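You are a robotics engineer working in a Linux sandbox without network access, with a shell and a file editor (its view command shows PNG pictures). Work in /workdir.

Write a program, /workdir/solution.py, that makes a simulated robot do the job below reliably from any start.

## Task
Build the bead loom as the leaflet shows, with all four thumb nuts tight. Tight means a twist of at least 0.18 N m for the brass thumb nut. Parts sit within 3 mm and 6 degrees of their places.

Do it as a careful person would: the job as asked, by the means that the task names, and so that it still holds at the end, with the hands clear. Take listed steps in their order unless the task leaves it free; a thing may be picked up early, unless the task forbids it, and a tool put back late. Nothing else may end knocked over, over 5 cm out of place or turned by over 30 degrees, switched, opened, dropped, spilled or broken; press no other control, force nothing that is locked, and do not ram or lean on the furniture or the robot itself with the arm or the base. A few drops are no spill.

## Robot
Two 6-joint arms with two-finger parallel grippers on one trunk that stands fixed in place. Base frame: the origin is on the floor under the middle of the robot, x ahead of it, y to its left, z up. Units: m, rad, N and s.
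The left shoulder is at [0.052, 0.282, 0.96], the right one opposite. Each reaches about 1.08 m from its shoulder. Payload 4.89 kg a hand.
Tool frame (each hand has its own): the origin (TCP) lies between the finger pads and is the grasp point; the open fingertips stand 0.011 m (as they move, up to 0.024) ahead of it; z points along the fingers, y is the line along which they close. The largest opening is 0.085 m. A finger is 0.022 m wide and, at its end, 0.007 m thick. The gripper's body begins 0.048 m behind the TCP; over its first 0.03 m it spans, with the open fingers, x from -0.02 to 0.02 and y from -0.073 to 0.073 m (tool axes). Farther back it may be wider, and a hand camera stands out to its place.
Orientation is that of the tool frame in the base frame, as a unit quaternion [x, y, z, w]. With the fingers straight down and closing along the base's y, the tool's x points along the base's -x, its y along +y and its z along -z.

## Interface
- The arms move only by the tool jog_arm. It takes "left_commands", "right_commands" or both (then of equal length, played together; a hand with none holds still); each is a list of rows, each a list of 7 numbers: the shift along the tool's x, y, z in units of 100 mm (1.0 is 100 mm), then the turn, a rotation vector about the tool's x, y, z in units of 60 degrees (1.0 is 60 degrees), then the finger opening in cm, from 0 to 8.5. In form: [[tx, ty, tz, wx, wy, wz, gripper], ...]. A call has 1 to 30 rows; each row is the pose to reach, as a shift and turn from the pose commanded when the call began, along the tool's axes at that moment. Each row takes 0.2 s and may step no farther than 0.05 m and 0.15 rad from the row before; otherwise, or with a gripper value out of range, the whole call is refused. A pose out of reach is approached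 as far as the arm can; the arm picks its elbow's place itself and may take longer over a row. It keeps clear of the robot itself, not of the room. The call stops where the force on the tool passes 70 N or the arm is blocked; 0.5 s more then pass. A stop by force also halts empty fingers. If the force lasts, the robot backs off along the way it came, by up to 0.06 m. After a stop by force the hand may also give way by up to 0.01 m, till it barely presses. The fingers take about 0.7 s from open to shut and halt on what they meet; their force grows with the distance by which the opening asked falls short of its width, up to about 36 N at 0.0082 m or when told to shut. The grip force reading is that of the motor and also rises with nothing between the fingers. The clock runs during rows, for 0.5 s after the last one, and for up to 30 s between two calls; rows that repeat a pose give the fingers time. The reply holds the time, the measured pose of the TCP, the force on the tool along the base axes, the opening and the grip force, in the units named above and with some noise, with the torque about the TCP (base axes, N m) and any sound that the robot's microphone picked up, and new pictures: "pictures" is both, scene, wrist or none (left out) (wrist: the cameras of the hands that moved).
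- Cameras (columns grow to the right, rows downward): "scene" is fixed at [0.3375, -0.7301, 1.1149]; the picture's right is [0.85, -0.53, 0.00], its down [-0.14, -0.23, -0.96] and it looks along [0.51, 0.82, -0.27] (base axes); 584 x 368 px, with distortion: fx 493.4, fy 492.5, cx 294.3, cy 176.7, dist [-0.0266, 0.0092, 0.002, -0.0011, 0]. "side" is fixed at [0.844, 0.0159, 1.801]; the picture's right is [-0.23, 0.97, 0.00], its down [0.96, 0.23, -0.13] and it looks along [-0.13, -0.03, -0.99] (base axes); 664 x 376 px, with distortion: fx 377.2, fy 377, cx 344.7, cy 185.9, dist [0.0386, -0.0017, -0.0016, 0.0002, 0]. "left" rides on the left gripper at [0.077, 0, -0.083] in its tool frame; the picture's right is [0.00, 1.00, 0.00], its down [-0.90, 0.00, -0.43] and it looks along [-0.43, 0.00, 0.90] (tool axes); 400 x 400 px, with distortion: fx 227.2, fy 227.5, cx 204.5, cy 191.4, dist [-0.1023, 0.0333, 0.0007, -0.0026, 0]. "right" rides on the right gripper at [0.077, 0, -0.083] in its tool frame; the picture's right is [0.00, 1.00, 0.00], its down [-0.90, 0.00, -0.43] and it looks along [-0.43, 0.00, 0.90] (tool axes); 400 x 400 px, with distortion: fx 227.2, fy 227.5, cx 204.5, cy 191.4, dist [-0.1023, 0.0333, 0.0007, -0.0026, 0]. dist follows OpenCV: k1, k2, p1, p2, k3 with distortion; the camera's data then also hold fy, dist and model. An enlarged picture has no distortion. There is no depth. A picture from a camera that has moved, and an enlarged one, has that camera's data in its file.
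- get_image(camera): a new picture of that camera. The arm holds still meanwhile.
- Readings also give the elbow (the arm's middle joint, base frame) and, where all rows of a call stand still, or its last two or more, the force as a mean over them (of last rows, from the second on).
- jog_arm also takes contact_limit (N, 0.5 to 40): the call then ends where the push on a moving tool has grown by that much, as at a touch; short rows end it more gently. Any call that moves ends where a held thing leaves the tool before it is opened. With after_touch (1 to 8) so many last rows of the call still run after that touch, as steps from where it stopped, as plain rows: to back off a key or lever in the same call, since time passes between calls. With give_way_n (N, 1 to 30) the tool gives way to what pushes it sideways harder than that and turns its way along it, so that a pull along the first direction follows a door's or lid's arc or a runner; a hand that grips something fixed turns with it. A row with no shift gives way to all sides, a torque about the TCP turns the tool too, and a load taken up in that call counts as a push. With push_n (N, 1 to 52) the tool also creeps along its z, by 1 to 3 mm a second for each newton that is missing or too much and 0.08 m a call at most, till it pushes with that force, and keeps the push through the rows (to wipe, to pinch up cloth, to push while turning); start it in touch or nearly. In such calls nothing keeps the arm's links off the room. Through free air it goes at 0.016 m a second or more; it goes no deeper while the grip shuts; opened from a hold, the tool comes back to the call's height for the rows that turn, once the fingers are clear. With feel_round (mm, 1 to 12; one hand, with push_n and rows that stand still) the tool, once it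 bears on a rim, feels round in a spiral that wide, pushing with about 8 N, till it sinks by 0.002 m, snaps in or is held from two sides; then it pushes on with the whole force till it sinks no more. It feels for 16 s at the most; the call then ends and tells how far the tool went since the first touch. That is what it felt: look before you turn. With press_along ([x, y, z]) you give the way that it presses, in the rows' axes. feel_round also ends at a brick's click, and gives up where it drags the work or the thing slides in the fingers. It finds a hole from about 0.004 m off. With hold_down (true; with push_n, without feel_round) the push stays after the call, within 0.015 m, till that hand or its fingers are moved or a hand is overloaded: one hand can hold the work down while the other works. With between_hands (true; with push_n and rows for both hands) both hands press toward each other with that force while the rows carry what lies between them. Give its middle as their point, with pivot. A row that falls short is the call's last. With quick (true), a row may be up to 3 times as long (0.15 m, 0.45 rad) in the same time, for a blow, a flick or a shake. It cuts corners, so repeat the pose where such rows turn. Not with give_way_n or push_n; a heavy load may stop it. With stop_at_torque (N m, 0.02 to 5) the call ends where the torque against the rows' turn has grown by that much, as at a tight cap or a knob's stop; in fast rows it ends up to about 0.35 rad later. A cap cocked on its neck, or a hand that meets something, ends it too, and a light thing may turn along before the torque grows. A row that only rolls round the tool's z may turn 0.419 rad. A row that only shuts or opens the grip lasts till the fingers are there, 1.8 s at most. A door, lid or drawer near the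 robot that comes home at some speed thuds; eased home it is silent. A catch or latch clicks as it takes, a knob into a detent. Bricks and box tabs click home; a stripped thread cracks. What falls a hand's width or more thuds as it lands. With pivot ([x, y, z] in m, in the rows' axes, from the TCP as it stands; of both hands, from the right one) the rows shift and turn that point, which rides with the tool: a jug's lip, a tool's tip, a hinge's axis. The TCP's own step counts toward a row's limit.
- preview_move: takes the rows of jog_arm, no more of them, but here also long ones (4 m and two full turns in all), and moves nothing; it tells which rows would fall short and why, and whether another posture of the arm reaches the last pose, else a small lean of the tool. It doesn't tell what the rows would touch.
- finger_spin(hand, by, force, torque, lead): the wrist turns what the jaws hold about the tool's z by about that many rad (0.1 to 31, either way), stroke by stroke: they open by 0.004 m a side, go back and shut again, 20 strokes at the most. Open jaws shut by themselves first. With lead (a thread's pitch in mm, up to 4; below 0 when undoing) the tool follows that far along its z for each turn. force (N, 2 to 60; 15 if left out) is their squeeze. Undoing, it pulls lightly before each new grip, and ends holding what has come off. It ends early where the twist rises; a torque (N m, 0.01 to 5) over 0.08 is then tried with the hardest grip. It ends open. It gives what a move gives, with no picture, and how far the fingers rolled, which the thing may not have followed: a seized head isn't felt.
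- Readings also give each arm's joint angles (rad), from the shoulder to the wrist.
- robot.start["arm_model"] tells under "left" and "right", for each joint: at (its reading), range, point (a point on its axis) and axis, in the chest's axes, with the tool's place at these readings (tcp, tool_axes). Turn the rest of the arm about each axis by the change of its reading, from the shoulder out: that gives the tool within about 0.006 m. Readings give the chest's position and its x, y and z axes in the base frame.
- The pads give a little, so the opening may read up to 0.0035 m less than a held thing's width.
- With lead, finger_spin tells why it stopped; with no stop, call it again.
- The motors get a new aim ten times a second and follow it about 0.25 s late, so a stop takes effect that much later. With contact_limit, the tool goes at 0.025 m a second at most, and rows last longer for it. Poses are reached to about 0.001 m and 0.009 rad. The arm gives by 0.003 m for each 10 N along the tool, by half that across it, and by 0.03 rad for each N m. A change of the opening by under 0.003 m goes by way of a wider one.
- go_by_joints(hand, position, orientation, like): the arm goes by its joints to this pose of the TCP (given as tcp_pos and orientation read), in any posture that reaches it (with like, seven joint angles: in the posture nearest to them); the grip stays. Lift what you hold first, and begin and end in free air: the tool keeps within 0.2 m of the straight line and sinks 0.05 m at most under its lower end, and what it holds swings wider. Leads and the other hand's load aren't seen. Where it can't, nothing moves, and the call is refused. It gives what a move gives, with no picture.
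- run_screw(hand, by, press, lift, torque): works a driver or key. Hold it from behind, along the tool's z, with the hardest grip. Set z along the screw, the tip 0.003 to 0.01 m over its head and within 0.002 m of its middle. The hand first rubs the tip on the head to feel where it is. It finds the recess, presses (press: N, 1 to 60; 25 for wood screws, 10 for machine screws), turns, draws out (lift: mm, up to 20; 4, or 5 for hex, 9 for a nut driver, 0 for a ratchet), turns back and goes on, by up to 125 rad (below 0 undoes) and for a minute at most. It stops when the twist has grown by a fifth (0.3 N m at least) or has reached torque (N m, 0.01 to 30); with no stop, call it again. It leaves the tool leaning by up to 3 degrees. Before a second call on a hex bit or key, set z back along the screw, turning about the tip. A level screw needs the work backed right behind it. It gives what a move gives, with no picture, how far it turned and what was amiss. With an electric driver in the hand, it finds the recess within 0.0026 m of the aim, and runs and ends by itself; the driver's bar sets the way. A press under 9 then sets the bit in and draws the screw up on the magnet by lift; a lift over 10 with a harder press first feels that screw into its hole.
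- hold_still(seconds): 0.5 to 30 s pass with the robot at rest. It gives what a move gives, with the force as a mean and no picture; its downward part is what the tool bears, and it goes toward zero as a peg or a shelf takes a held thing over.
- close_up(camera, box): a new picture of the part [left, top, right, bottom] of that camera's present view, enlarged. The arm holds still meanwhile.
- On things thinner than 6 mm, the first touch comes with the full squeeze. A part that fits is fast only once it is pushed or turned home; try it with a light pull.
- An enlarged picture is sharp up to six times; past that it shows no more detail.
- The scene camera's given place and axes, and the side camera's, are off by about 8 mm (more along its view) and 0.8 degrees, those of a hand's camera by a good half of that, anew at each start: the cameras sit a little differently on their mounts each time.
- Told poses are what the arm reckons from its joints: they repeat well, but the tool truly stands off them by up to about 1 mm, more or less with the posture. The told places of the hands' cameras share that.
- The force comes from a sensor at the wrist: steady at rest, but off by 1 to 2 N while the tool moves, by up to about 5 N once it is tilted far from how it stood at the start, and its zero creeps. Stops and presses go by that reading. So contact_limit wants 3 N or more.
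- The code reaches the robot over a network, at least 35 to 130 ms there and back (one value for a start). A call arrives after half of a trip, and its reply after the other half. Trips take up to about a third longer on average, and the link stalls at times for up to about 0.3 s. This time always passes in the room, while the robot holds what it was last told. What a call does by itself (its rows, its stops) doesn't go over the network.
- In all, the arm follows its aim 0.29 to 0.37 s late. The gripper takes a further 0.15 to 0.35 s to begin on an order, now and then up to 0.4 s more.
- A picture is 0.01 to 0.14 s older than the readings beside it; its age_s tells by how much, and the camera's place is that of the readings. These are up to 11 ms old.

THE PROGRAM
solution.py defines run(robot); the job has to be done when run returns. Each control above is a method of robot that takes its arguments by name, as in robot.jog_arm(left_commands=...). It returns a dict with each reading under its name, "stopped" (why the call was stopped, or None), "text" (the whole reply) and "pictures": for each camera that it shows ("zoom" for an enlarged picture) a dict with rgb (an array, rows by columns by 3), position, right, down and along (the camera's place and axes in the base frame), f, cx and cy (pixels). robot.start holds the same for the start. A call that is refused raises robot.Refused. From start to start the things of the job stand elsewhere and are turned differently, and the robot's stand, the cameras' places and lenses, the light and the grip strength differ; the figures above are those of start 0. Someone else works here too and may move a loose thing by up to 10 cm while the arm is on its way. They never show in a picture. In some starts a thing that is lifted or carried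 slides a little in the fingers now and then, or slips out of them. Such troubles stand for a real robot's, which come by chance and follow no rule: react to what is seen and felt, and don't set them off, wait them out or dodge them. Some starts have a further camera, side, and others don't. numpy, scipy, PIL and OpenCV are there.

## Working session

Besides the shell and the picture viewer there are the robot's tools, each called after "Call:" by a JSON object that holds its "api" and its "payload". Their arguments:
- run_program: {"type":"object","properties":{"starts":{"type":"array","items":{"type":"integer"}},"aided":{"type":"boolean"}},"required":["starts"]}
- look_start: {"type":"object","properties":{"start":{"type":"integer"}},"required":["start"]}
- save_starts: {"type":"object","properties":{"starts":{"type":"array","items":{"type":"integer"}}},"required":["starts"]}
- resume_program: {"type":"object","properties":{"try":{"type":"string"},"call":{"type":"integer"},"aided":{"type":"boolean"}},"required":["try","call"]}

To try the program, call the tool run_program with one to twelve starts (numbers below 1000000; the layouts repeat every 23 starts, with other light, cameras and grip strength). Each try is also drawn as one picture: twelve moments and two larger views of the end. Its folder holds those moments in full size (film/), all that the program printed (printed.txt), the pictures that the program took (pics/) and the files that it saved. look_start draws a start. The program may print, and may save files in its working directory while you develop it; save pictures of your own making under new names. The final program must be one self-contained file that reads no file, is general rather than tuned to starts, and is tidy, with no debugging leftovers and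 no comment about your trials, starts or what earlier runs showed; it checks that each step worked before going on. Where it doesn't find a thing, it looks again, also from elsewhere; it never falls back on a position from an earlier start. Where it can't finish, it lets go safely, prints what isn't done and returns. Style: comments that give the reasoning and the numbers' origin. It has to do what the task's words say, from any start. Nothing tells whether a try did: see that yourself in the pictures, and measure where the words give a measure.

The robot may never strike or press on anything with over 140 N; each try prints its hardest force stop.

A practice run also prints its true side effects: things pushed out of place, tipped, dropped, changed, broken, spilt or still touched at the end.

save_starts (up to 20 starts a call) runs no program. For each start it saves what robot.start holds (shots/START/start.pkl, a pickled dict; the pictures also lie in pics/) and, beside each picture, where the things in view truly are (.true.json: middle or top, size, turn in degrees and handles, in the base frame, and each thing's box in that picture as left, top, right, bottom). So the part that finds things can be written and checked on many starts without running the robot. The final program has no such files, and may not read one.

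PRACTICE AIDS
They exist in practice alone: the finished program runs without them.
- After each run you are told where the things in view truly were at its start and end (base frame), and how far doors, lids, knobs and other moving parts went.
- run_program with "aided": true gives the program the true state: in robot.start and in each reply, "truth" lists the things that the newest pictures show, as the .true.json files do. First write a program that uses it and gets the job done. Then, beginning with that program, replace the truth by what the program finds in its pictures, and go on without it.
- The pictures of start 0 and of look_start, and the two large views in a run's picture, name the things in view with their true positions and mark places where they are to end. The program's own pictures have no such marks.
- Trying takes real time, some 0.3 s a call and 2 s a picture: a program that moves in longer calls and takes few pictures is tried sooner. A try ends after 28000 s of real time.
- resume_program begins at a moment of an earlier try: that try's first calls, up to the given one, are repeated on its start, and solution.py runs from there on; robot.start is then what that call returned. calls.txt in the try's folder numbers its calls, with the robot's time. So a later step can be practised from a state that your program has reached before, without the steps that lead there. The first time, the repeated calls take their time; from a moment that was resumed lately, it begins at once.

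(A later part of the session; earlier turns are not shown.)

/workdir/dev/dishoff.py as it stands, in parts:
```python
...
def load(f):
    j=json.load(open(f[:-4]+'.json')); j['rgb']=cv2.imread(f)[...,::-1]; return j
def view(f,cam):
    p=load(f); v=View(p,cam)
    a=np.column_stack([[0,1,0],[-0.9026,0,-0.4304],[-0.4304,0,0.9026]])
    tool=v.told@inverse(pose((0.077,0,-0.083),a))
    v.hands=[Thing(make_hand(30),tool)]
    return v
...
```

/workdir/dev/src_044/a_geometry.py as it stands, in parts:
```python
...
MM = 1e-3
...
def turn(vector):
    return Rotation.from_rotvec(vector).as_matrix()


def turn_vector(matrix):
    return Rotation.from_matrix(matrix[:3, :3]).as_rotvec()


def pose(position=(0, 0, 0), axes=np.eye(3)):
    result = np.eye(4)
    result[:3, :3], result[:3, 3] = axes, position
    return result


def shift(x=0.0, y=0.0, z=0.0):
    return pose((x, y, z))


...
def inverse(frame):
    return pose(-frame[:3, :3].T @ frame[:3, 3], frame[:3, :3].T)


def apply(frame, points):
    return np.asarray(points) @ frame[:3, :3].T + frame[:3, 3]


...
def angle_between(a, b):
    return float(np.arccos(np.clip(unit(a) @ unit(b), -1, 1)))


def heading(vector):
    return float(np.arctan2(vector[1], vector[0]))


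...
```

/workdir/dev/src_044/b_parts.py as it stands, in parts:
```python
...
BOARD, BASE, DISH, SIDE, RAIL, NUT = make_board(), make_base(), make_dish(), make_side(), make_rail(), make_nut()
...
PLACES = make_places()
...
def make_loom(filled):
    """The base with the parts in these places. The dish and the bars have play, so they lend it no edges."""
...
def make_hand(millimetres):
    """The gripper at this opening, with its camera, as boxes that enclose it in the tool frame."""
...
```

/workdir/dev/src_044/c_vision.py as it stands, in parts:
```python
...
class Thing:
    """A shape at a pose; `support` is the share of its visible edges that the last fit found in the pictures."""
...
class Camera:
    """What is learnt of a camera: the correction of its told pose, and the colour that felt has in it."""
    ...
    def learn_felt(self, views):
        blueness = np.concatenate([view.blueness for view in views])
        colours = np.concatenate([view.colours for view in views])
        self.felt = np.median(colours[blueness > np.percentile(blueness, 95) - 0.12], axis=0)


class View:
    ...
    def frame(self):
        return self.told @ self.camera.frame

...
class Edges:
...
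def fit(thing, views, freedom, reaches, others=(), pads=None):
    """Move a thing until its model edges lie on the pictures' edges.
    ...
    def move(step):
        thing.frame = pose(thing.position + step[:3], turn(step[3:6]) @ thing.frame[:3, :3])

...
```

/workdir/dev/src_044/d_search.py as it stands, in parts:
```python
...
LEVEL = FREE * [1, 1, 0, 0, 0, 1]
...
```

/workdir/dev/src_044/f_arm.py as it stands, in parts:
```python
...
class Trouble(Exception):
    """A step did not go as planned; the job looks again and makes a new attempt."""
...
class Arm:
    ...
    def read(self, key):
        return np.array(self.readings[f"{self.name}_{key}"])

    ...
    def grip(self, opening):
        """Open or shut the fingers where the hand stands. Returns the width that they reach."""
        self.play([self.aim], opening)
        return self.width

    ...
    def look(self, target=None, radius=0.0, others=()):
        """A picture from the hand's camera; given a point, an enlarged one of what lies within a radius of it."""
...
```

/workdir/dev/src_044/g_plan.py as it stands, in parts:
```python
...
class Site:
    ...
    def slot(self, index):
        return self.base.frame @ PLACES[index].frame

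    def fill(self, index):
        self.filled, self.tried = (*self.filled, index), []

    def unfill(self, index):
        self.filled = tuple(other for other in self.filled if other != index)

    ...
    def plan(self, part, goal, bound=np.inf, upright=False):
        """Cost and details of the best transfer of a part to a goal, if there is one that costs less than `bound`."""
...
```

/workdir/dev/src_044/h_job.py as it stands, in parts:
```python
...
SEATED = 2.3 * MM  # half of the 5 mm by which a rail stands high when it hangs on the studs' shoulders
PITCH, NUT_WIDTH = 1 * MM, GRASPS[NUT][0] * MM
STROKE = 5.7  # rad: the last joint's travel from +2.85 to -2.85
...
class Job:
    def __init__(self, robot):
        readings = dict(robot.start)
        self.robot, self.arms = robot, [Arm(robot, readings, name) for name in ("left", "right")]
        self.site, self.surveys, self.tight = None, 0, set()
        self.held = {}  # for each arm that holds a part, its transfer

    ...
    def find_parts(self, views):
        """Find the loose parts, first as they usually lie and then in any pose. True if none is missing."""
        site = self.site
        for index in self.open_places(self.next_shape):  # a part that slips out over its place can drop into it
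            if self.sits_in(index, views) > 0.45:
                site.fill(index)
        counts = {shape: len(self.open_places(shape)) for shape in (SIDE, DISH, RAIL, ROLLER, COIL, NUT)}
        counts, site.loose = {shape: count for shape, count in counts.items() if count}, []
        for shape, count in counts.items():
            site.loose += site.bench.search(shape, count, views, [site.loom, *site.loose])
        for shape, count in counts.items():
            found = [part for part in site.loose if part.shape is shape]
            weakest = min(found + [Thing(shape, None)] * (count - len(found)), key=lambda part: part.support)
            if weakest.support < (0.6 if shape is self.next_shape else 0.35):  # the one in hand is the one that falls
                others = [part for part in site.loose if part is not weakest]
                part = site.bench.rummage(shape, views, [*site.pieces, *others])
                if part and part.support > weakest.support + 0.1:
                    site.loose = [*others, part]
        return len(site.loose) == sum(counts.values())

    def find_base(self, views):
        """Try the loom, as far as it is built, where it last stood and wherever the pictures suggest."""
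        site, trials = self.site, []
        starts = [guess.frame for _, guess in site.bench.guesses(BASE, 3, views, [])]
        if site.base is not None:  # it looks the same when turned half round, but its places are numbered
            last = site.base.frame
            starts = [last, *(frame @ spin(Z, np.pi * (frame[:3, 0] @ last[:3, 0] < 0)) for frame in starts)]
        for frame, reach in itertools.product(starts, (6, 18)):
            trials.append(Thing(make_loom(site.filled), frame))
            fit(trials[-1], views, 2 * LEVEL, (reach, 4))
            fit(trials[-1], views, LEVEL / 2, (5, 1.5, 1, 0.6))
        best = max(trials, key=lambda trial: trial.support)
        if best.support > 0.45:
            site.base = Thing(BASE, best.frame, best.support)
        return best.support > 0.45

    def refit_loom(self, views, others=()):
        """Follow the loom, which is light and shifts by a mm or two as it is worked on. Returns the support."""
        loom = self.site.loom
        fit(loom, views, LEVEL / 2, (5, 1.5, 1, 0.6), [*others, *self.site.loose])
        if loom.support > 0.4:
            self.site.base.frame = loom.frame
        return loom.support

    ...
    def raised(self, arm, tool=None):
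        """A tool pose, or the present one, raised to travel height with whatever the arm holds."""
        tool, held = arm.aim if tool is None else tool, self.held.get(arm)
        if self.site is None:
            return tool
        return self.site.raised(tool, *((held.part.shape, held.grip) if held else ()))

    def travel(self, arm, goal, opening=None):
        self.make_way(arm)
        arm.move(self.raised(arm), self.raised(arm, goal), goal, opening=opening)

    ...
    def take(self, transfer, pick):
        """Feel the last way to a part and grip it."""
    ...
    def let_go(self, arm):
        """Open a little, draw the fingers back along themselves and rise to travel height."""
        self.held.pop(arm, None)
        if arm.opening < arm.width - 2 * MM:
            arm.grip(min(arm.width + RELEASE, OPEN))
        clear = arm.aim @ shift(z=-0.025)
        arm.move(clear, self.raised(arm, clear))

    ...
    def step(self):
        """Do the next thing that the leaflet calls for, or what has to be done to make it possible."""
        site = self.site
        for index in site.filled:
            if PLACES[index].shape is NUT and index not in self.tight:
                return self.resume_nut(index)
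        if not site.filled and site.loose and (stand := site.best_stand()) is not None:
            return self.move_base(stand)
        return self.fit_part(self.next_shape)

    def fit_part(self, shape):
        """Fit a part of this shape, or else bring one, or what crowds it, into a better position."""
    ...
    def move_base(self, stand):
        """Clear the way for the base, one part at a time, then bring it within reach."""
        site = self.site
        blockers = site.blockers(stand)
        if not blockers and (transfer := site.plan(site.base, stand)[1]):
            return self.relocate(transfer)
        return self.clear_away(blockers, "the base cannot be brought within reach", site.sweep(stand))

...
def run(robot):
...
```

```bash
cd /workdir; sed -n 1040,1345p solution.py
```

```text
class Arm:
    """One arm. Rows count from the commanded pose, which the robot never tells, so `aim` keeps track of it."""

    def __init__(self, robot, readings, name):
        self.robot, self.readings, self.name = robot, readings, name
        model = robot.start["arm_model"][name]
        points, axes = np.array(model["point"]), np.array(model["axis"])
        hinge, wrist = axes[1], axes[5] * ((points[6] - points[5]) @ axes[5])
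        self.shoulder = np.array(robot.start["chest position"]) + points[0]
        self.span = sum(np.linalg.norm(np.cross(points[b] - points[a], hinge)) for a, b in ((1, 3), (3, 4)))
        self.offset = (points[5] - points[0]) @ hinge
        self.wrist_link = np.linalg.norm(wrist)
        self.tool_length = np.linalg.norm(model["tcp"] - points[5] - wrist)
        self.home = pose(self.shoulder + (0.4, 0, 0.05)) @ DOWN  # folded up, out of the other arm's way
        self.wall = shift(y=10)  # a frame on the wall with its y pointing into it; far off until the board is found
        self.aim, self.opening = self.tool, OPEN
        self.camera = Camera()
        self.first_view = View(robot.start["pictures"][name], self.camera, [self.hand])
        self.mount = inverse(self.tool) @ self.first_view.told
        self.pads = self.first_view, Thing(make_pads(self.width), self.tool)
        find_pads(*self.pads)

    @property
    def tool(self):
        return pose(self.read("tcp_pos"), Rotation.from_quat(self.read("orientation")).as_matrix())

    @property
    def width(self):
        return float(self.read("grip_width"))

    @property
    def hand(self):
        return Thing(make_hand(round(self.width / MM)), self.tool)

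    def read(self, key):
        return np.array(self.readings[f"{self.name}_{key}"])

    def call(self, control, **arguments):
        try:
            reply = control(**arguments)
        except self.robot.Refused as refusal:
            raise Trouble(f"the robot refused a call ({refusal})") from None
        self.readings.update(reply)
        return reply

    def linkage(self, tool):
        """At a tool pose: the elbow's axis, the wrist's middle link and the way from shoulder to forearm's end."""
        fingers = tool[:3, 2]
        wrist = tool[:3, 3] - self.tool_length * fingers - self.shoulder
        bearing = heading(wrist) - np.arcsin(np.clip(self.offset / np.hypot(*wrist[:2]), -1, 1))
        hinge = np.array([-np.sin(bearing), np.cos(bearing), 0])
        link = unit(np.cross(fingers, hinge))
        return hinge, link, wrist - self.wrist_link * link - self.offset * hinge

    def posture(self, tool):
        """Spare reach, roll of the last joint and nearness to the wrist's singularity at a tool pose."""
        hinge, link, forearm = self.linkage(tool)
        fingers, stretch = tool[:3, 2], np.linalg.norm(forearm)
        roll = np.arctan2(np.cross(link, tool[:3, 0]) @ fingers, -link @ tool[:3, 0])
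        return min(self.span - stretch, stretch - 0.25), roll, abs(fingers @ hinge)

    def leeway(self, tool):
        """How much nearer to the wall the forearm may come. It runs 0.13 m farther out than the hand."""
        return (self.wall[:3, 3] - self.shoulder - self.linkage(tool)[2]) @ self.wall[:3, 1] - FOREARM - WALL_GAP

    def from_other_hand(self, tool):
        """The level way from the other hand, which waits at its home, to the nearer of the wrist's last joints."""
        wrist = tool[:3, 3] - self.tool_length * tool[:3, 2]
        joints = np.array([wrist, wrist - self.wrist_link * self.linkage(tool)[1]])
        return min((joints - self.home[:3, 3] * [1, -1, 1]) * [1, 1, 0], key=np.linalg.norm)

    def spare(self, *tools):
        """The least spare reach or room over some tool poses; below 0 where a joint does not allow one."""
        postures = [self.posture(tool) for tool in tools]
        least = min(reach if abs(roll) < ROLL_LIMIT and sideways < 0.9 else -1 for reach, roll, sideways in postures)
        for tool in tools if least > 0 else ():
            least = min(least, self.leeway(tool), np.linalg.norm(self.from_other_hand(tool)) - BERTH)
        return least

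    def rolled(self, tool, roll):
        """The tool pose turned about its fingers until the last joint stands at this angle."""
        return tool @ spin(Z, self.posture(tool)[1] - roll)

    def within_reach(self, tool):
        """The tool pose, shifted at its height if it is too near the other hand, too far out or too near the wall."""
        way = self.from_other_hand(tool)
        tool = pose(max(0, BERTH - np.linalg.norm(way)) * unit(way)) @ tool
        inward = unit((self.shoulder - tool[:3, 3]) * [1, 1, 0])
        tool = pose(1.3 * max(0, MM - self.posture(tool)[0]) * inward) @ tool
        return pose(1.2 * min(0, self.leeway(tool)) * self.wall[:3, 1]) @ tool

    def route(self, start, goal, step):
        """Poses along a straight line, gently started and ended, rolling the way that the joint allows."""
        (yaw, lean), (end_yaw, end_lean) = yaw_and_lean(start), yaw_and_lean(goal)
        way = goal[:3, 3] - start[:3, 3]
        nearest = (end_yaw - yaw + np.pi) % (2 * np.pi) - np.pi
        options = []
        for sweep in (nearest, nearest - np.copysign(2 * np.pi, nearest)):
            rows = max(np.linalg.norm(way) / step, (abs(sweep) + np.linalg.norm(end_lean - lean)) / TURN_STEP)
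            count = int(np.ceil(1.25 * rows + 1e-6))
            t = np.arange(1, count + 1) / count
            poses = [pose(start[:3, 3] + s * way, turn((yaw + s * sweep) * Z) @ turn(lean + s * (end_lean - lean)))
                     @ DOWN for s in t - 0.25 * np.sin(2 * np.pi * t) / (2 * np.pi)]
            rolls = np.unwrap([self.posture(p)[1] for p in (start, *poses)])
            options.append((max(np.abs(rolls).max(), ROLL_LIMIT + 0.08), poses))
        poses = [start]
        # A leaning hand swings the wrist out as it turns, so the poses between need room too.
        for tool in map(self.within_reach, min(options, key=lambda option: option[0])[1]):
            poses += straight(poses[-1], tool, int(gap(poses[-1], tool)[0] / LINE_STEP) + 1)
        return poses[1:]

    def play(self, poses, opening=None, **options):
        """Go through tool poses, 30 to a call. Returns why the arm stopped early, or None."""
        self.opening = self.opening if opening is None else opening
        for first in range(0, len(poses), 30):
            start, rows, rotation = self.aim, [], np.zeros(3)
            for target in poses[first:first + 30]:
                step = inverse(start) @ target
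                short = turn_vector(step)  # past half a turn, the long way round is the one that follows on
                rotation = min(short, short - 2 * np.pi * unit(short), key=lambda v: np.linalg.norm(v - rotation))
                rows.append(np.r_[step[:3, 3] / 0.1, rotation / (np.pi / 3), self.opening * 100].tolist())
            reply = self.call(self.robot.jog_arm, **{f"{self.name}_commands": rows}, **options)
            # A row that falls short ends the call too, but only the text tells of it.
            stopped = reply["stopped"] or ("a pose was out of reach" if "out of reach" in reply["text"] else None)
            self.aim = poses[first + len(rows) - 1]
            if "push_n" in options or (stopped and "contact_limit" in options):
                # The aim stays on the line of the rows or of the push, as far along as the tool got.
                way = Z if "push_n" in options else unit((self.aim - start)[:3, 3])
                self.aim = pose(way * ((self.tool - self.aim)[:3, 3] @ way)) @ self.aim
            elif stopped:
                self.aim = self.tool
                if "something outside" in stopped and self.leeway(self.aim) < 0.1:  # the wall is nearer than thought
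                    self.wall = self.wall @ shift(y=-self.leeway(self.aim) - WALL_GAP)
            if stopped:
                return stopped
        return None

    def move(self, *goals, opening=None, step=0.045):
        """Go through poses in free air, pausing at each so that no corner is cut."""
        poses, start = [], self.aim
        for goal in map(self.within_reach, goals):
            if not np.allclose(goal, start, atol=1e-5):
                poses += [*self.route(start, goal, step), goal]
            start = goal
        if stopped := self.play(poses, opening):
            raise Trouble(f"the {self.name} arm was stopped ({stopped})")
        error = inverse(self.aim) @ self.tool
        if np.linalg.norm(error[:3, 3]) > 8 * MM:
            self.aim = self.tool
            raise Trouble(f"the {self.name} arm did not arrive")
        if gap(self.aim, self.tool)[1] > 0.02:  # after a stop, the aim was read off a hand that was not yet at rest
            self.aim = self.tool
        elif poses:  # the joints land up to 1 mm off, at random; a running mean of the readings keeps the aim true
            self.aim = self.aim @ pose(0.2 * error[:3, 3], turn(0.2 * turn_vector(error)))

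    def grip(self, opening):
        """Open or shut the fingers where the hand stands. Returns the width that they reach."""
        self.play([self.aim], opening)
        return self.width

    def feel(self, goal, step):
        """Creep straight toward a pose until the tool touches something. Returns the distance that is left.

        The arm stops 0.3 s late and gives 0.3 mm a newton, so each mm of `step` adds 5 N to the touch.
        """
        way = (goal - self.aim)[:3, 3]
        count = min(int(np.linalg.norm(way) / step) + 1, 30)
        self.play(straight(self.aim, goal, count), contact_limit=4)
        return float((goal - self.aim)[:3, 3] @ unit(way))

    def reaches(self, goal, step, slack=2.5 * MM):
        """Feel toward a pose. True if at most `slack` is left; an earlier touch may be noise, so it has to repeat."""
        return any(self.feel(goal, step) < slack for _ in range(2))

    def look(self, target=None, radius=0.0, others=()):
        """A picture from the hand's camera; given a point, an enlarged one of what lies within a radius of it."""
        if target is None:
            picture = self.call(self.robot.get_image, camera=self.name)["pictures"][self.name]
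        else:
            view = copy.copy(self.first_view)
            view.told = self.tool @ self.mount
            half = min(radius * view.focal[0] / np.linalg.norm(target - view.eye), view.size.min() / 2 - 1)
            middle = np.clip(view.project(target), half, view.size - half)
            box = [round(value) for value in (*(middle - half), *(middle + half))]
            picture = self.call(self.robot.close_up, camera=self.name, box=box)["pictures"]["zoom"]
        view = View(picture, self.camera, [self.hand, *others])
        view.told = self.tool @ self.mount  # the picture's own pose strays from the tool's by 3 mm as the wrist rolls
        return view

    def viewpoint(self, target, distance, yaw, slant):
        """The tool pose in reach that comes nearest to seeing a point from this distance, yaw and slant."""
        options = itertools.product((0, 0.15, 0.3, 0.45, 0.6), (0, 0.3, -0.3, 0.6, -0.6, 0.9, -0.9), (1, 0.85, 1.2))
        for more, aside, scale in sorted(options, key=lambda o: o[0] + 0.4 * abs(o[1]) + abs(o[2] - 1)):
            sight = spin(Z, yaw + aside) @ spin(Y, -slant - more) @ pose(axes=np.column_stack([Y, X, -Z]))
            tool = pose(target) @ sight @ shift(z=-distance * scale) @ inverse(self.mount)
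            if self.spare(tool) > 0.012 and tool[2, 3] > target[2] + 0.135:
                return tool
        return None


# ---------------------------------------------------------------- planning
# How a part is gripped from above, in mm: its width between the pads, then the choices, the preferred one
# first: the openings, the offsets along its length, and how far the fingertips reach below its middle.
GRASPS = {
    DISH: (56, (75, 67), (0, 15, -15, 28, -28), (6, 3)),
    SIDE: (16, (40, 27), (0, 12, -12, 25, -25), (0, -10)),
    RAIL: (16, (36, 27), (0, 12, -12, 25, -25), (2.5,)),
    ROLLER: (21.6, (40, 32), (0, 8, -8), (7,)),
    COIL: (12.8, (32, 24), (0, 8, -8), (5, 3.5)),
    NUT: (25.6, (42, 35), (0,), (2, -1)),
}
LYING_SIDE = (50, (66, 58), (45, -45, 60, -60), (4, -3.5))  # off its middle, which the other hand needs
HAND_LEANS = (0, 0.15, -0.15, 0.3, -0.3, 0.45, -0.45, 0.65, -0.65)
STEEPEST = 0.95  # rad of lean; the arm's wrist then comes down to 6 cm above the TCP
RELEASE = 10 * MM  # how much the fingers open to let go
TRAVEL = 97 * MM  # above the felt: 8 mm over a nut on the finished loom
NO_PLAN = (np.inf, None)

# A cost, the tool's pose on the part, the part's width there, and the opening to approach with.
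Grip = namedtuple("Grip", "cost frame width opening")
# An arm's tool poses for taking a part and for setting it down.
Transfer = namedtuple("Transfer", "arm part grip pick drop")


def by_cost(options):
    return sorted(options, key=lambda option: option[0])


def make_grips(spots, width, openings, lean):
    """Grips with the fingertips at (cost, frame) spots. A lean about the closing axis gains reach or room."""
    return [Grip(cost + 0.3 * rank + 1.5 * abs(lean), spot @ spin(Y, lean) @ DOWN @ shift(z=-fingertip(width * MM)),
                 width * MM, opening * MM) for cost, spot in spots for rank, opening in enumerate(openings)]


def face_grips(shape, face, width, openings, offsets, depths, leans):
    """Grips from the side of a part that the z axis of `face` points to."""
    found, underside = [], -apply(inverse(face), shape.corners)[:, 2].min() / MM
    for lean in leans:
        # A corner of the 22 mm wide fingers dips as they lean; it stays 1.5 mm above the part's underside.
        levels = dict.fromkeys(min(depth, underside - 1.5 - 11 * abs(np.sin(lean))) for depth in depths)
        spots = [(0.01 * abs(offset) + 0.4 * rank, face @ shift(offset * MM, 0, -depth * MM))
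                 for offset in offsets for rank, depth in enumerate(levels)]
        found += make_grips(spots, width, openings, lean)
    return found


@lru_cache(maxsize=None)
def grips(shape):
    """The ways to hold an upright part, the best first."""
    if shape is BASE:  # by a stud, with the pads facing the middle, so that they bear its weight squarely
        spots = [(0, shift(x * MM, y * MM, 38 * MM) @ spin(Z, heading((x, y)) + np.pi / 2 + flip))
                 for (x, y), flip in itertools.product(STUDS, (0, np.pi))]
        return by_cost(grip for lean in HAND_LEANS for grip in make_grips(spots, 6, (30,), lean))
    return by_cost(face_grips(shape, np.eye(4), *GRASPS[shape], HAND_LEANS))


@lru_cache(maxsize=None)
def awkward_grips(shape, depth=8):
    """Ways to take a part out of a tight corner, whichever way up: narrow, shallow and anywhere along it."""
    found, round_bar = [], shape in (ROLLER, COIL)
    offsets = np.unique(np.linspace(-1, 1, 9) * (24 if round_bar else max(0, shape.high[0] / MM - 13)))
    for roll in (0,) if round_bar else np.arange(4) * np.pi / 2:
        _, width, height = np.ptp(apply(spin(X, roll), shape.corners), axis=0) / MM
        found += face_grips(shape, spin(X, roll), width, (width + 11, width + 6), offsets,
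                            (2 if round_bar else depth - height / 2,), (0, 0.3, -0.3, 0.6, -0.6))
    return found


@lru_cache(maxsize=None)
def likenesses(shape):
    """The turns that leave a part looking the same."""
    count = {NUT: 24, BASE: 1}.get(shape, 2)
    rolls = np.linspace(-0.75, 0.75, 7) if shape in (ROLLER, COIL) else (0,)
    return [spin(Z, 2 * np.pi * k / count) @ spin(X, roll) for k in range(count) for roll in rolls]


def motion(shape, old, new):
    """The motion that takes a part from one pose to another, without a turn about an axis that it is round about."""
    axis = {NUT: 2, ROLLER: 0, COIL: 0}.get(shape)
    if axis is None:
        return new @ inverse(old)
    before, after = old[:3, axis], new[:3, axis]
    return pose(new[:3, 3], turn_between(before, after * np.sign(before @ after))) @ pose(-old[:3, 3])


def tilt(frame):
    return angle_between(frame[:3, 2], Z)


def roll_of(grip):
    """The roll about its length that puts a part with the face up that a grip holds it from."""
    return np.arctan2(*-grip.frame[1:3, 2])


class Site:
    """What is known of the work place, and the plans that follow from it."""

    def __init__(self, bench, arms):
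        self.bench, self.arms = bench, arms
        self.base, self.filled, self.loose = None, (), []
        self.tried = []  # the grips used since a part was last fitted or moved as planned

    @property
    def loom(self):
        return Thing(make_loom(self.filled), self.base.frame)
```

```bash
cd /workdir; sed -n 1345,1450p solution.py; cat dev/build.sh; ls src
```

```text
    @property
    def pieces(self):
        return [self.base, *(Thing(PLACES[index].shape, self.slot(index)) for index in self.filled)]

    def slot(self, index):
        return self.base.frame @ PLACES[index].frame

    def fill(self, index):
        self.filled, self.tried = (*self.filled, index), []

    def unfill(self, index):
        self.filled = tuple(other for other in self.filled if other != index)

    def things(self, without=None):
        """All that is in the way, but for one part."""
        loom = [] if without is self.base else [self.loom]
        return [*self.bench.fixed, *loom, *(part for part in self.loose if part is not without)]

    def raised(self, tool, shape=None, grip=None):
        """The tool pose raised, where needed, until the hand and a held part are at travel height."""
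        boxes = np.concatenate([make_hand(width).solids for width in (0, 50)])
        lowest = tool[2, 3] + np.min(boxes * tool[2, :3], axis=1).sum(axis=1).min()
        if shape is not None:
            lowest = min(lowest, apply(tool @ inverse(grip.frame), shape.corners)[:, 2].min())
        height = max([self.bench.frame[2, 3] + TRAVEL, *(part.summit + 8 * MM for part in self.loose)])
        return shift(z=max(0, height - lowest)) @ tool

    def standoff(self, pick, opening):
        """How far back along the fingers the open hand is clear of everything by 4 mm, as is its way down to there."""
        hand, things = make_hand(round(opening / MM)), self.things()
        for back in np.arange(5, 150, 4) * MM:
            poses = (shift(z=rise * MM) @ pick @ shift(z=-back) for rise in (0, 10, 20, 40))
            if all(Thing(hand, tool).room(things, 5 * MM) > 4 * MM for tool in poses):
                break
        return back

    def ranked(self, choices):
        """Grips by cost, with those that resemble a failed one put back, so that attempts differ."""
        def doubt(grip):
            return sum(0.4 * (grip.opening == other.opening) + 0.4 * (gap(grip.frame, other.frame)[0] < 5 * MM)
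                       for other in self.tried if other.width == grip.width)

        return by_cost(grip._replace(cost=grip.cost + doubt(grip)) for grip in choices)

    def best_tool(self, arm, part, frame, grip, opening, bound=np.inf):
        """Cost and pose of the best way for an arm to have this grip on a part that stands at `frame`."""
        shape, options = part.shape, []
        for likeness in likenesses(shape):
            tool = frame @ likeness @ grip.frame
            lean = angle_between(tool[:3, 2], -Z)
            if lean > STEEPEST:
                continue
            lifted = self.raised(tool, *(() if shape is BASE else (shape, grip)))
            spare = arm.spare(tool, lifted, self.raised(tool @ shift(z=-0.035)))  # the last: drawn back from the part
            if spare > 2 * MM:
                options.append((2 * lean ** 2 + max(0, 0.6 - spare / 0.02) + 0.1 * abs(arm.posture(tool)[1]), tool))
        best, others = (bound, None), self.things(without=part)
        for cost, tool in by_cost(options):
            if cost >= best[0]:
                break
            shut, opened = (Thing(make_hand(round(width / MM)), tool) for width in (grip.width, opening))
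            # Shut fingers reach lower, and may come nearer: that touch is from above, where it is felt in time.
            if shut.room(others, 2 * MM) > 1.4 * MM:
                room = opened.room([*others, Thing(shape, tool @ inverse(grip.frame))], 4 * MM)
                cost += 1 - room / (4 * MM)
                if room > 1.4 * MM and cost < best[0]:
                    best = (cost, tool)
        return best if best[1] is not None else NO_PLAN

    def plan(self, part, goal, bound=np.inf, upright=False):
        """Cost and details of the best transfer of a part to a goal, if there is one that costs less than `bound`."""
        best = (bound, None)
        for grip, arm in itertools.product(self.ranked(grips(part.shape)), self.arms):
            left = best[0] - grip.cost
            if left <= 0:
                break
            if upright and angle_between(grip.frame[:3, 2], -Z) > 0.01:
                continue
            cost, pick = self.best_tool(arm, part, part.frame, grip, grip.opening, left)
            if pick is not None:
                more, drop = self.best_tool(arm, part, goal, grip, grip.width + RELEASE, left - cost)
                if drop is not None:
                    best = (grip.cost + cost + more, Transfer(arm, part, grip, pick, drop))
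        return best if best[1] is not None else NO_PLAN

    def plan_fitting(self, part, index, bound=np.inf):
        """A nut is screwed on by rolling the tool, so it must lie flat and be held along its axis."""
        if tilt(part.frame) > (0.1 if part.shape is NUT else 0.6):
            return NO_PLAN
        return self.plan(part, self.slot(index), bound, upright=part.shape is NUT)

    def free_spots(self, part, near, reserved=(), roll=0.0):
        """Level places on the felt or on the table beside it with room for the fingers round a part, nearest first."""
        shape, bench, stance = part.shape, self.bench, spin(X, roll)
        others = [thing for thing in (*self.things(without=part), *reserved) if thing not in (bench.board, bench.table)]
        others += [Thing(make_margin(other.shape), other.frame) for other in self.loose if other is not part]
        crowd = cKDTree(np.concatenate([apply(thing.frame, thing.shape.skin)[:, :2] for thing in others]))
        # The fingers need 22 mm at the middle of its long sides, or all round a nut; 10 mm do elsewhere.
        probes = np.unique(np.round(apply(stance, shape.skin) * [1, 1, 0], 3), axis=0)
        needed = np.where(np.abs(probes[:, 0]) < 25 * MM, 22 * MM, 10 * MM)
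        turns = [spin(Z, k * np.pi / 2) for k in range(4 if abs(np.sin(roll)) > 0.1 else 1 if shape is NUT else 2)]
        cells = itertools.product(np.arange(-0.14, 0.11, 0.01), np.arange(-0.5, 0.51, 0.02), turns)
        frames = [bench.frame @ shift(x, y) @ yaw for x, y, yaw in cells]
        for frame in sorted(frames, key=lambda frame: np.linalg.norm(frame[:3, 3] - near)):
            outline = apply(frame @ stance, shape.corners + 8 * MM * np.sign(shape.corners))
#!/bin/bash
# build.sh [extra files]: concatenates the sources (and development extras) into solution.py
cd /workdir; cat src/*.py "$@" > solution.py; python3 -m py_compile solution.py
a_geometry.py
b_parts.py
c_vision.py
d_search.py
f_arm.py
g_plan.py
h_job.py
```

```bash
cd /workdir; python3 - <<'E'
p='src/h_job.py'; s=open(p).read()
s=s.replace('''        self.site, self.surveys, self.tight = None, 0, set()
''','''        self.site, self.surveys, self.tight, self.dish_measured = None, 0, set(), False
''')
s=s.replace('''PITCH, NUT_WIDTH =''','''CENTRED = 1.5 * MM  # half of the 3 mm that a part may be off its place
PITCH, NUT_WIDTH =''',1)
s=s.replace('''        site.fill(index)

    # ------------------------------------------------------------ nuts
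''','''        site.fill(index)

    def dish_offset(self, arm):
        """How far the dish lies to one side of the base's middle, both being measured in one picture."""
        site, views = self.site, [arm.look()]
        support = self.refit_loom(views, [Thing(DISH, site.slot(0))])
        dish = Thing(DISH, site.slot(0))
        fit(dish, views, LEVEL / 2, (5, 1.5, 1, 0.6), [site.base])
        if min(support, dish.support) < 0.4:
            raise Trouble("the dish is not seen in its place")
        return apply(inverse(site.base.frame), dish.position)[1]

    def centre_dish(self):
        """The ribs hold the dish only lengthwise. If it lies to one side, the closing pads push it to the middle."""
        site, self.dish_measured = self.site, True
        site.unfill(0)  # while it is worked on, it is not a part of the loom that the fingers must keep off
        if (transfer := site.plan(Thing(DISH, site.slot(0)), site.slot(0))[1]) is None:
            raise Trouble("the dish cannot be reached")
        arm, on_base = transfer.arm, inverse(site.base.frame) @ transfer.pick
        self.travel(arm, self.raised(arm, transfer.pick), transfer.grip.opening)
        for attempt in range(4):
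            if abs(offset := self.dish_offset(arm)) < CENTRED:
                return site.fill(0)
            if attempt:  # it now lies where the pads put it, so its offset is the error of the hand's aim
                on_base = shift(y=-offset) @ on_base
            arm.move(shift(z=20 * MM) @ site.base.frame @ on_base, opening=transfer.grip.opening)
            self.take(transfer, site.base.frame @ on_base)
            self.let_go(arm)
        raise Trouble("the dish does not stay in the middle of the base")

    # ------------------------------------------------------------ nuts
''',1)
s=s.replace('''            return self.move_base(stand)
        return self.fit_part''','''            return self.move_base(stand)
        if site.filled == (0,) and not self.dish_measured:
            return self.centre_dish()
        return self.fit_part''',1)
open(p,'w').write(s)
E
diff dev/src_044/h_job.py src/h_job.py | grep -c '^[<>]'; awk 'length>120' src/h_job.py
cat > dev/x_dish.py <<'E'


# ---- short test: the dish is set down off its place on purpose; the try is cut off after the centring
_align, _offset, _centre = Job.align, Job.dish_offset, Job.centre_dish
def _bad_align(self, arm, on_base):
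    sign = 1 if int(self.robot.start["left_tcp_pos"][0] * 1e4) % 2 else -1
    print("forced", sign * 3.5)
    return _align(self, arm, shift(y=sign * 3.5 * MM) @ on_base)
def _loud(self, arm):
    value = _offset(self, arm)
    print("t", self.arms[0].readings["t"], arm.name, "lean %.2f" % angle_between(arm.aim[:3, 2], -Z), "offset %.2f" % (value / MM),
          "base", np.round(self.site.base.position * 1000, 1))
    return value
def _cut(self):
    self.attempt(partial(_centre, self))
    print("filled", self.site.filled)
    raise RuntimeError("short test cut off on purpose")
Job.align, Job.dish_offset, Job.centre_dish = _bad_align, _loud, _cut
E
cat > dev/dishoff3.py <<'E'
exec(open('/workdir/dev/dishoff.py').read().split("r='/workdir")[0])
from multiprocessing import Pool
a=Rotation.from_matrix(np.column_stack([[0,1,0],[-0.9026,0,-0.4304],[-0.4304,0,0.9026]])).as_matrix()
def one(run):
    fs=[f for f in sorted(glob.glob(run+'/pics/*.png')) if f.endswith(('left.png','right.png'))][:45]
    def teal(f):
        im=cv2.imread(f).astype(int); return ((im[...,1]>im[...,2]*1.6+10)&(im[...,1]>im[...,0]*0.85))[100:330,120:290].mean()
    t=[teal(f) for f in fs]; ks=[i for i in range(len(fs)-1) if t[i]>0.25 and 0.08<t[i+1]<0.25]
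    if not ks: return run+' none'
    f=fs[ks[-1]+1]; c=Camera(); c.learn_felt([View(load(f))]); v=view(f,c); T=v.told@inverse(pose((0.077,0,-0.083),a)); v.hands=[Thing(make_hand(66),T)]
    best=None; lean=angle_between(T[:3,2],-Z)
    for dx in (-40,-25,-12,0,12,25,40):
      for z in (-0.006,0,0.006):
        fr=pose((T[0,3],T[1,3],T[2,3]-0.121+z+0.01*lean),turn(Z*(heading(T[:3,1])-np.pi/2)))@shift(dx*MM)
        d=Thing(DISH,fr@PLACES[0].frame); fit(d,[v],np.array([8,8,5,0,0,50])*MM,(10,4,2,1))
        loom=Thing(make_loom(()),d.frame@inverse(PLACES[0].frame)); fit(loom,[v],np.array([4,4,4,6,6,50])*MM,(6,3,1.5,1,0.6),[d])
        d=Thing(DISH,loom.frame@PLACES[0].frame); fit(d,[v],LEVEL/2,(5,1.5,1,0.6),[loom])
        if best is None or loom.support+d.support>best[0].support+best[1].support: best=(loom,d)
    loom,d=best; rel=inverse(loom.frame)@d.frame
    return f"{run[-12:]} {os.path.basename(f)} lean {lean:.2f} loom {loom.support:.2f} dish {d.support:.2f} off {np.round(rel[:2,3]*1000,1)} yaw {np.degrees(turn_vector(rel)[2]):.1f}"
if __name__=='__main__':
    with Pool(3) as p:
        for l in p.imap(one,sorted(glob.glob('/workdir/runs/04[24]_*'))+sorted(glob.glob('/workdir/runs/03[5-9]_*'))): print(l,flush=True)
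E
OMP_NUM_THREADS=1 timeout 60 python3 dev/dishoff3.py
```

```text
33
042_start922 045_left.png lean 0.00 loom 0.96 dish 0.97 off [-0.8 -0.1] yaw -0.3
042_start925 095_left.png lean 0.03 loom 0.92 dish 0.97 off [-0.8 -0.1] yaw -0.1
042_start927 080_left.png lean 0.00 loom 0.86 dish 0.93 off [-0.8  0.9] yaw 0.3
042_start929 096_left.png lean 0.00 loom 0.93 dish 0.89 off [-0.2 -0.2] yaw 0.1
042_start930 158_left.png lean 0.01 loom 0.88 dish 0.94 off [-0.5  0.2] yaw -0.0
042_start932 097_left.png lean 0.00 loom 0.91 dish 0.97 off [-0.4  0.3] yaw 0.1
042_start933 126_right.png lean 0.01 loom 0.85 dish 0.98 off [-0.4 -0.2] yaw 0.5
042_start935 083_left.png lean 0.00 loom 0.92 dish 0.80 off [-0.9  0.1] yaw 0.0
042_start936 081_right.png lean 0.00 loom 0.91 dish 0.77 off [-0.1  0.6] yaw 0.2
042_start937 079_left.png lean 0.05 loom 0.90 dish 0.83 off [-1.3  0.8] yaw 0.1
042_start939 096_left.png lean 0.00 loom 0.91 dish 0.94 off [-0.1  0.5] yaw 0.1
042_start942 083_left.png lean 0.00 loom 0.91 dish 0.78 off [0.4 0.4] yaw 0.5
044_start920 096_right.png lean 0.00 loom 0.90 dish 0.92 off [-0.6 -0.3] yaw 0.2
044_start921 097_left.png lean 0.01 loom 0.97 dish 0.94 off [-0.6 -0.1] yaw 0.3
044_start923 080_left.png lean 0.00 loom 0.84 dish 0.69 off [-0.1 -0.2] yaw 0.0
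044_start924 097_left.png lean 0.00 loom 0.92 dish 0.96 off [-0.8 -0.5] yaw 0.1
044_start926 097_left.png lean 0.00 loom 0.89 dish 0.99 off [0.4 0.3] yaw 0.3
044_start928 120_right.png lean 0.00 loom 0.85 dish 0.98 off [0.  0.4] yaw 0.6
044_start931 096_left.png lean 0.00 loom 0.87 dish 0.82 off [-0.8 -0. ] yaw -0.0
044_start932 173_left.png lean 0.00 loom 0.88 dish 1.00 off [-0.4 -0.2] yaw -0.7
044_start934 110_right.png lean 0.00 loom 0.90 dish 0.89 off [ 0.2 -2.6] yaw -1.3
044_start938 081_right.png lean 0.00 loom 0.83 dish 0.89 off [-1.3 -0.7] yaw 0.3
044_start939 123_left.png lean 0.00 loom 0.91 dish 0.94 off [-0.7  0.2] yaw 0.1
/workdir/runs/044_start940 none
/035_start20 079_left.png lean 0.08 loom 0.82 dish 0.91 off [ 0.3 -0.7] yaw 0.0
/035_start21 108_right.png lean 0.00 loom 0.87 dish 0.95 off [-0.4 -0.4] yaw -0.0
/035_start22 083_left.png lean 0.00 loom 0.93 dish 0.97 off [-0.1 -0.9] yaw -0.1
035_start230 096_right.png lean 0.15 loom 0.87 dish 1.00 off [-0.2  0.1] yaw -0.1
035_start231 096_left.png lean 0.00 loom 0.94 dish 0.86 off [-0.3  0.4] yaw 0.3
035_start232 045_left.png lean 0.00 loom 0.94 dish 0.89 off [-0.1 -0.1] yaw 0.2
036_start234 097_left.png lean 0.00 loom 0.97 dish 0.98 off [-0.7  0.7] yaw 0.3
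036_start235 097_left.png lean 0.00 loom 0.85 dish 0.88 off [-0.4  0.2] yaw 0.1
036_start236 097_left.png lean 0.00 loom 0.93 dish 0.80 off [0.4 0.3] yaw 0.2
036_start238 112_right.png lean 0.00 loom 0.89 dish 0.93 off [0.4 0.1] yaw 0.2
036_start240 097_left.png lean 0.00 loom 0.92 dish 0.94 off [-0.8 -0. ] yaw 0.3
036_start241 122_right.png lean 0.00 loom 0.95 dish 0.97 off [ 0.2 -0.8] yaw 0.1
036_start244 110_right.png lean 0.00 loom 0.90 dish 0.83 off [-0.3  0.2] yaw 0.4
036_start245 082_left.png lean 0.00 loom 0.87 dish 0.94 off [-0.6  0.1] yaw 0.4
036_start246 077_right.png lean 0.00 loom 0.92 dish 0.94 off [-1.  -0.3] yaw 0.3
036_start247 083_left.png lean 0.06 loom 0.93 dish 0.93 off [-0.4 -0.1] yaw -0.2
036_start248 081_right.png lean 0.00 loom 0.91 dish 0.99 off [-0.3 -0.6] yaw -0.4
036_start249 111_left.png lean 0.00 loom 0.89 dish 0.77 off [ 0.5 -0.2] yaw -0.2
037_start233 080_left.png lean 0.00 loom 0.95 dish 0.95 off [-0.7  0.4] yaw -0.2
037_start237 081_left.png lean 0.01 loom 0.94 dish 0.82 off [ 0.2 -0.3] yaw 0.3
/workdir/runs/037_start239 none
037_start242 096_left.png lean 0.00 loom 0.88 dish 0.97 off [-0.7  0.3] yaw 0.1
037_start243 127_right.png lean 0.00 loom 0.88 dish 0.88 off [-0.9  0.2] yaw -0.3
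037_start250 079_left.png lean 0.00 loom 0.93 dish 0.94 off [-0.3  0.1] yaw 0.1
037_start251 077_right.png lean 0.00 loom 0.89 dish 0.72 off [-0.1  0.3] yaw 0.3
037_start252 123_left.png lean 0.00 loom 0.93 dish 0.93 off [-0.7 -0.1] yaw 0.3
037_start462 047_left.png lean 0.00 loom 0.93 dish 0.68 off [ 0.2 -0. ] yaw 0.1
037_start469 138_left.png lean 0.00 loom 0.92 dish 0.89 off [ 0.  -0.8] yaw -0.2
037_start472 098_left.png lean 0.00 loom 0.97 dish 0.94 off [-0.2  0.2] yaw -0.2
037_start473 156_right.png lean 0.01 loom 0.80 dish 0.92 off [-0.4 -0.5] yaw -0.4
/workdir/runs/038_start252 none
/workdir/runs/039_start239 none
```

```bash
cd /workdir; dev/build.sh dev/x_dish.py && tail -22 solution.py | head -8
```

```text
    for _ in range(3):
        if job.attempt(job.free_hands):
            break
    print("Not done: " + ", ".join(undone) + "." if undone else "The loom is built and all four nuts are tight.")


# ---- short test: the dish is set down off its place on purpose; the try is cut off after the centring
_align, _offset, _centre = Job.align, Job.dish_offset, Job.centre_dish
```

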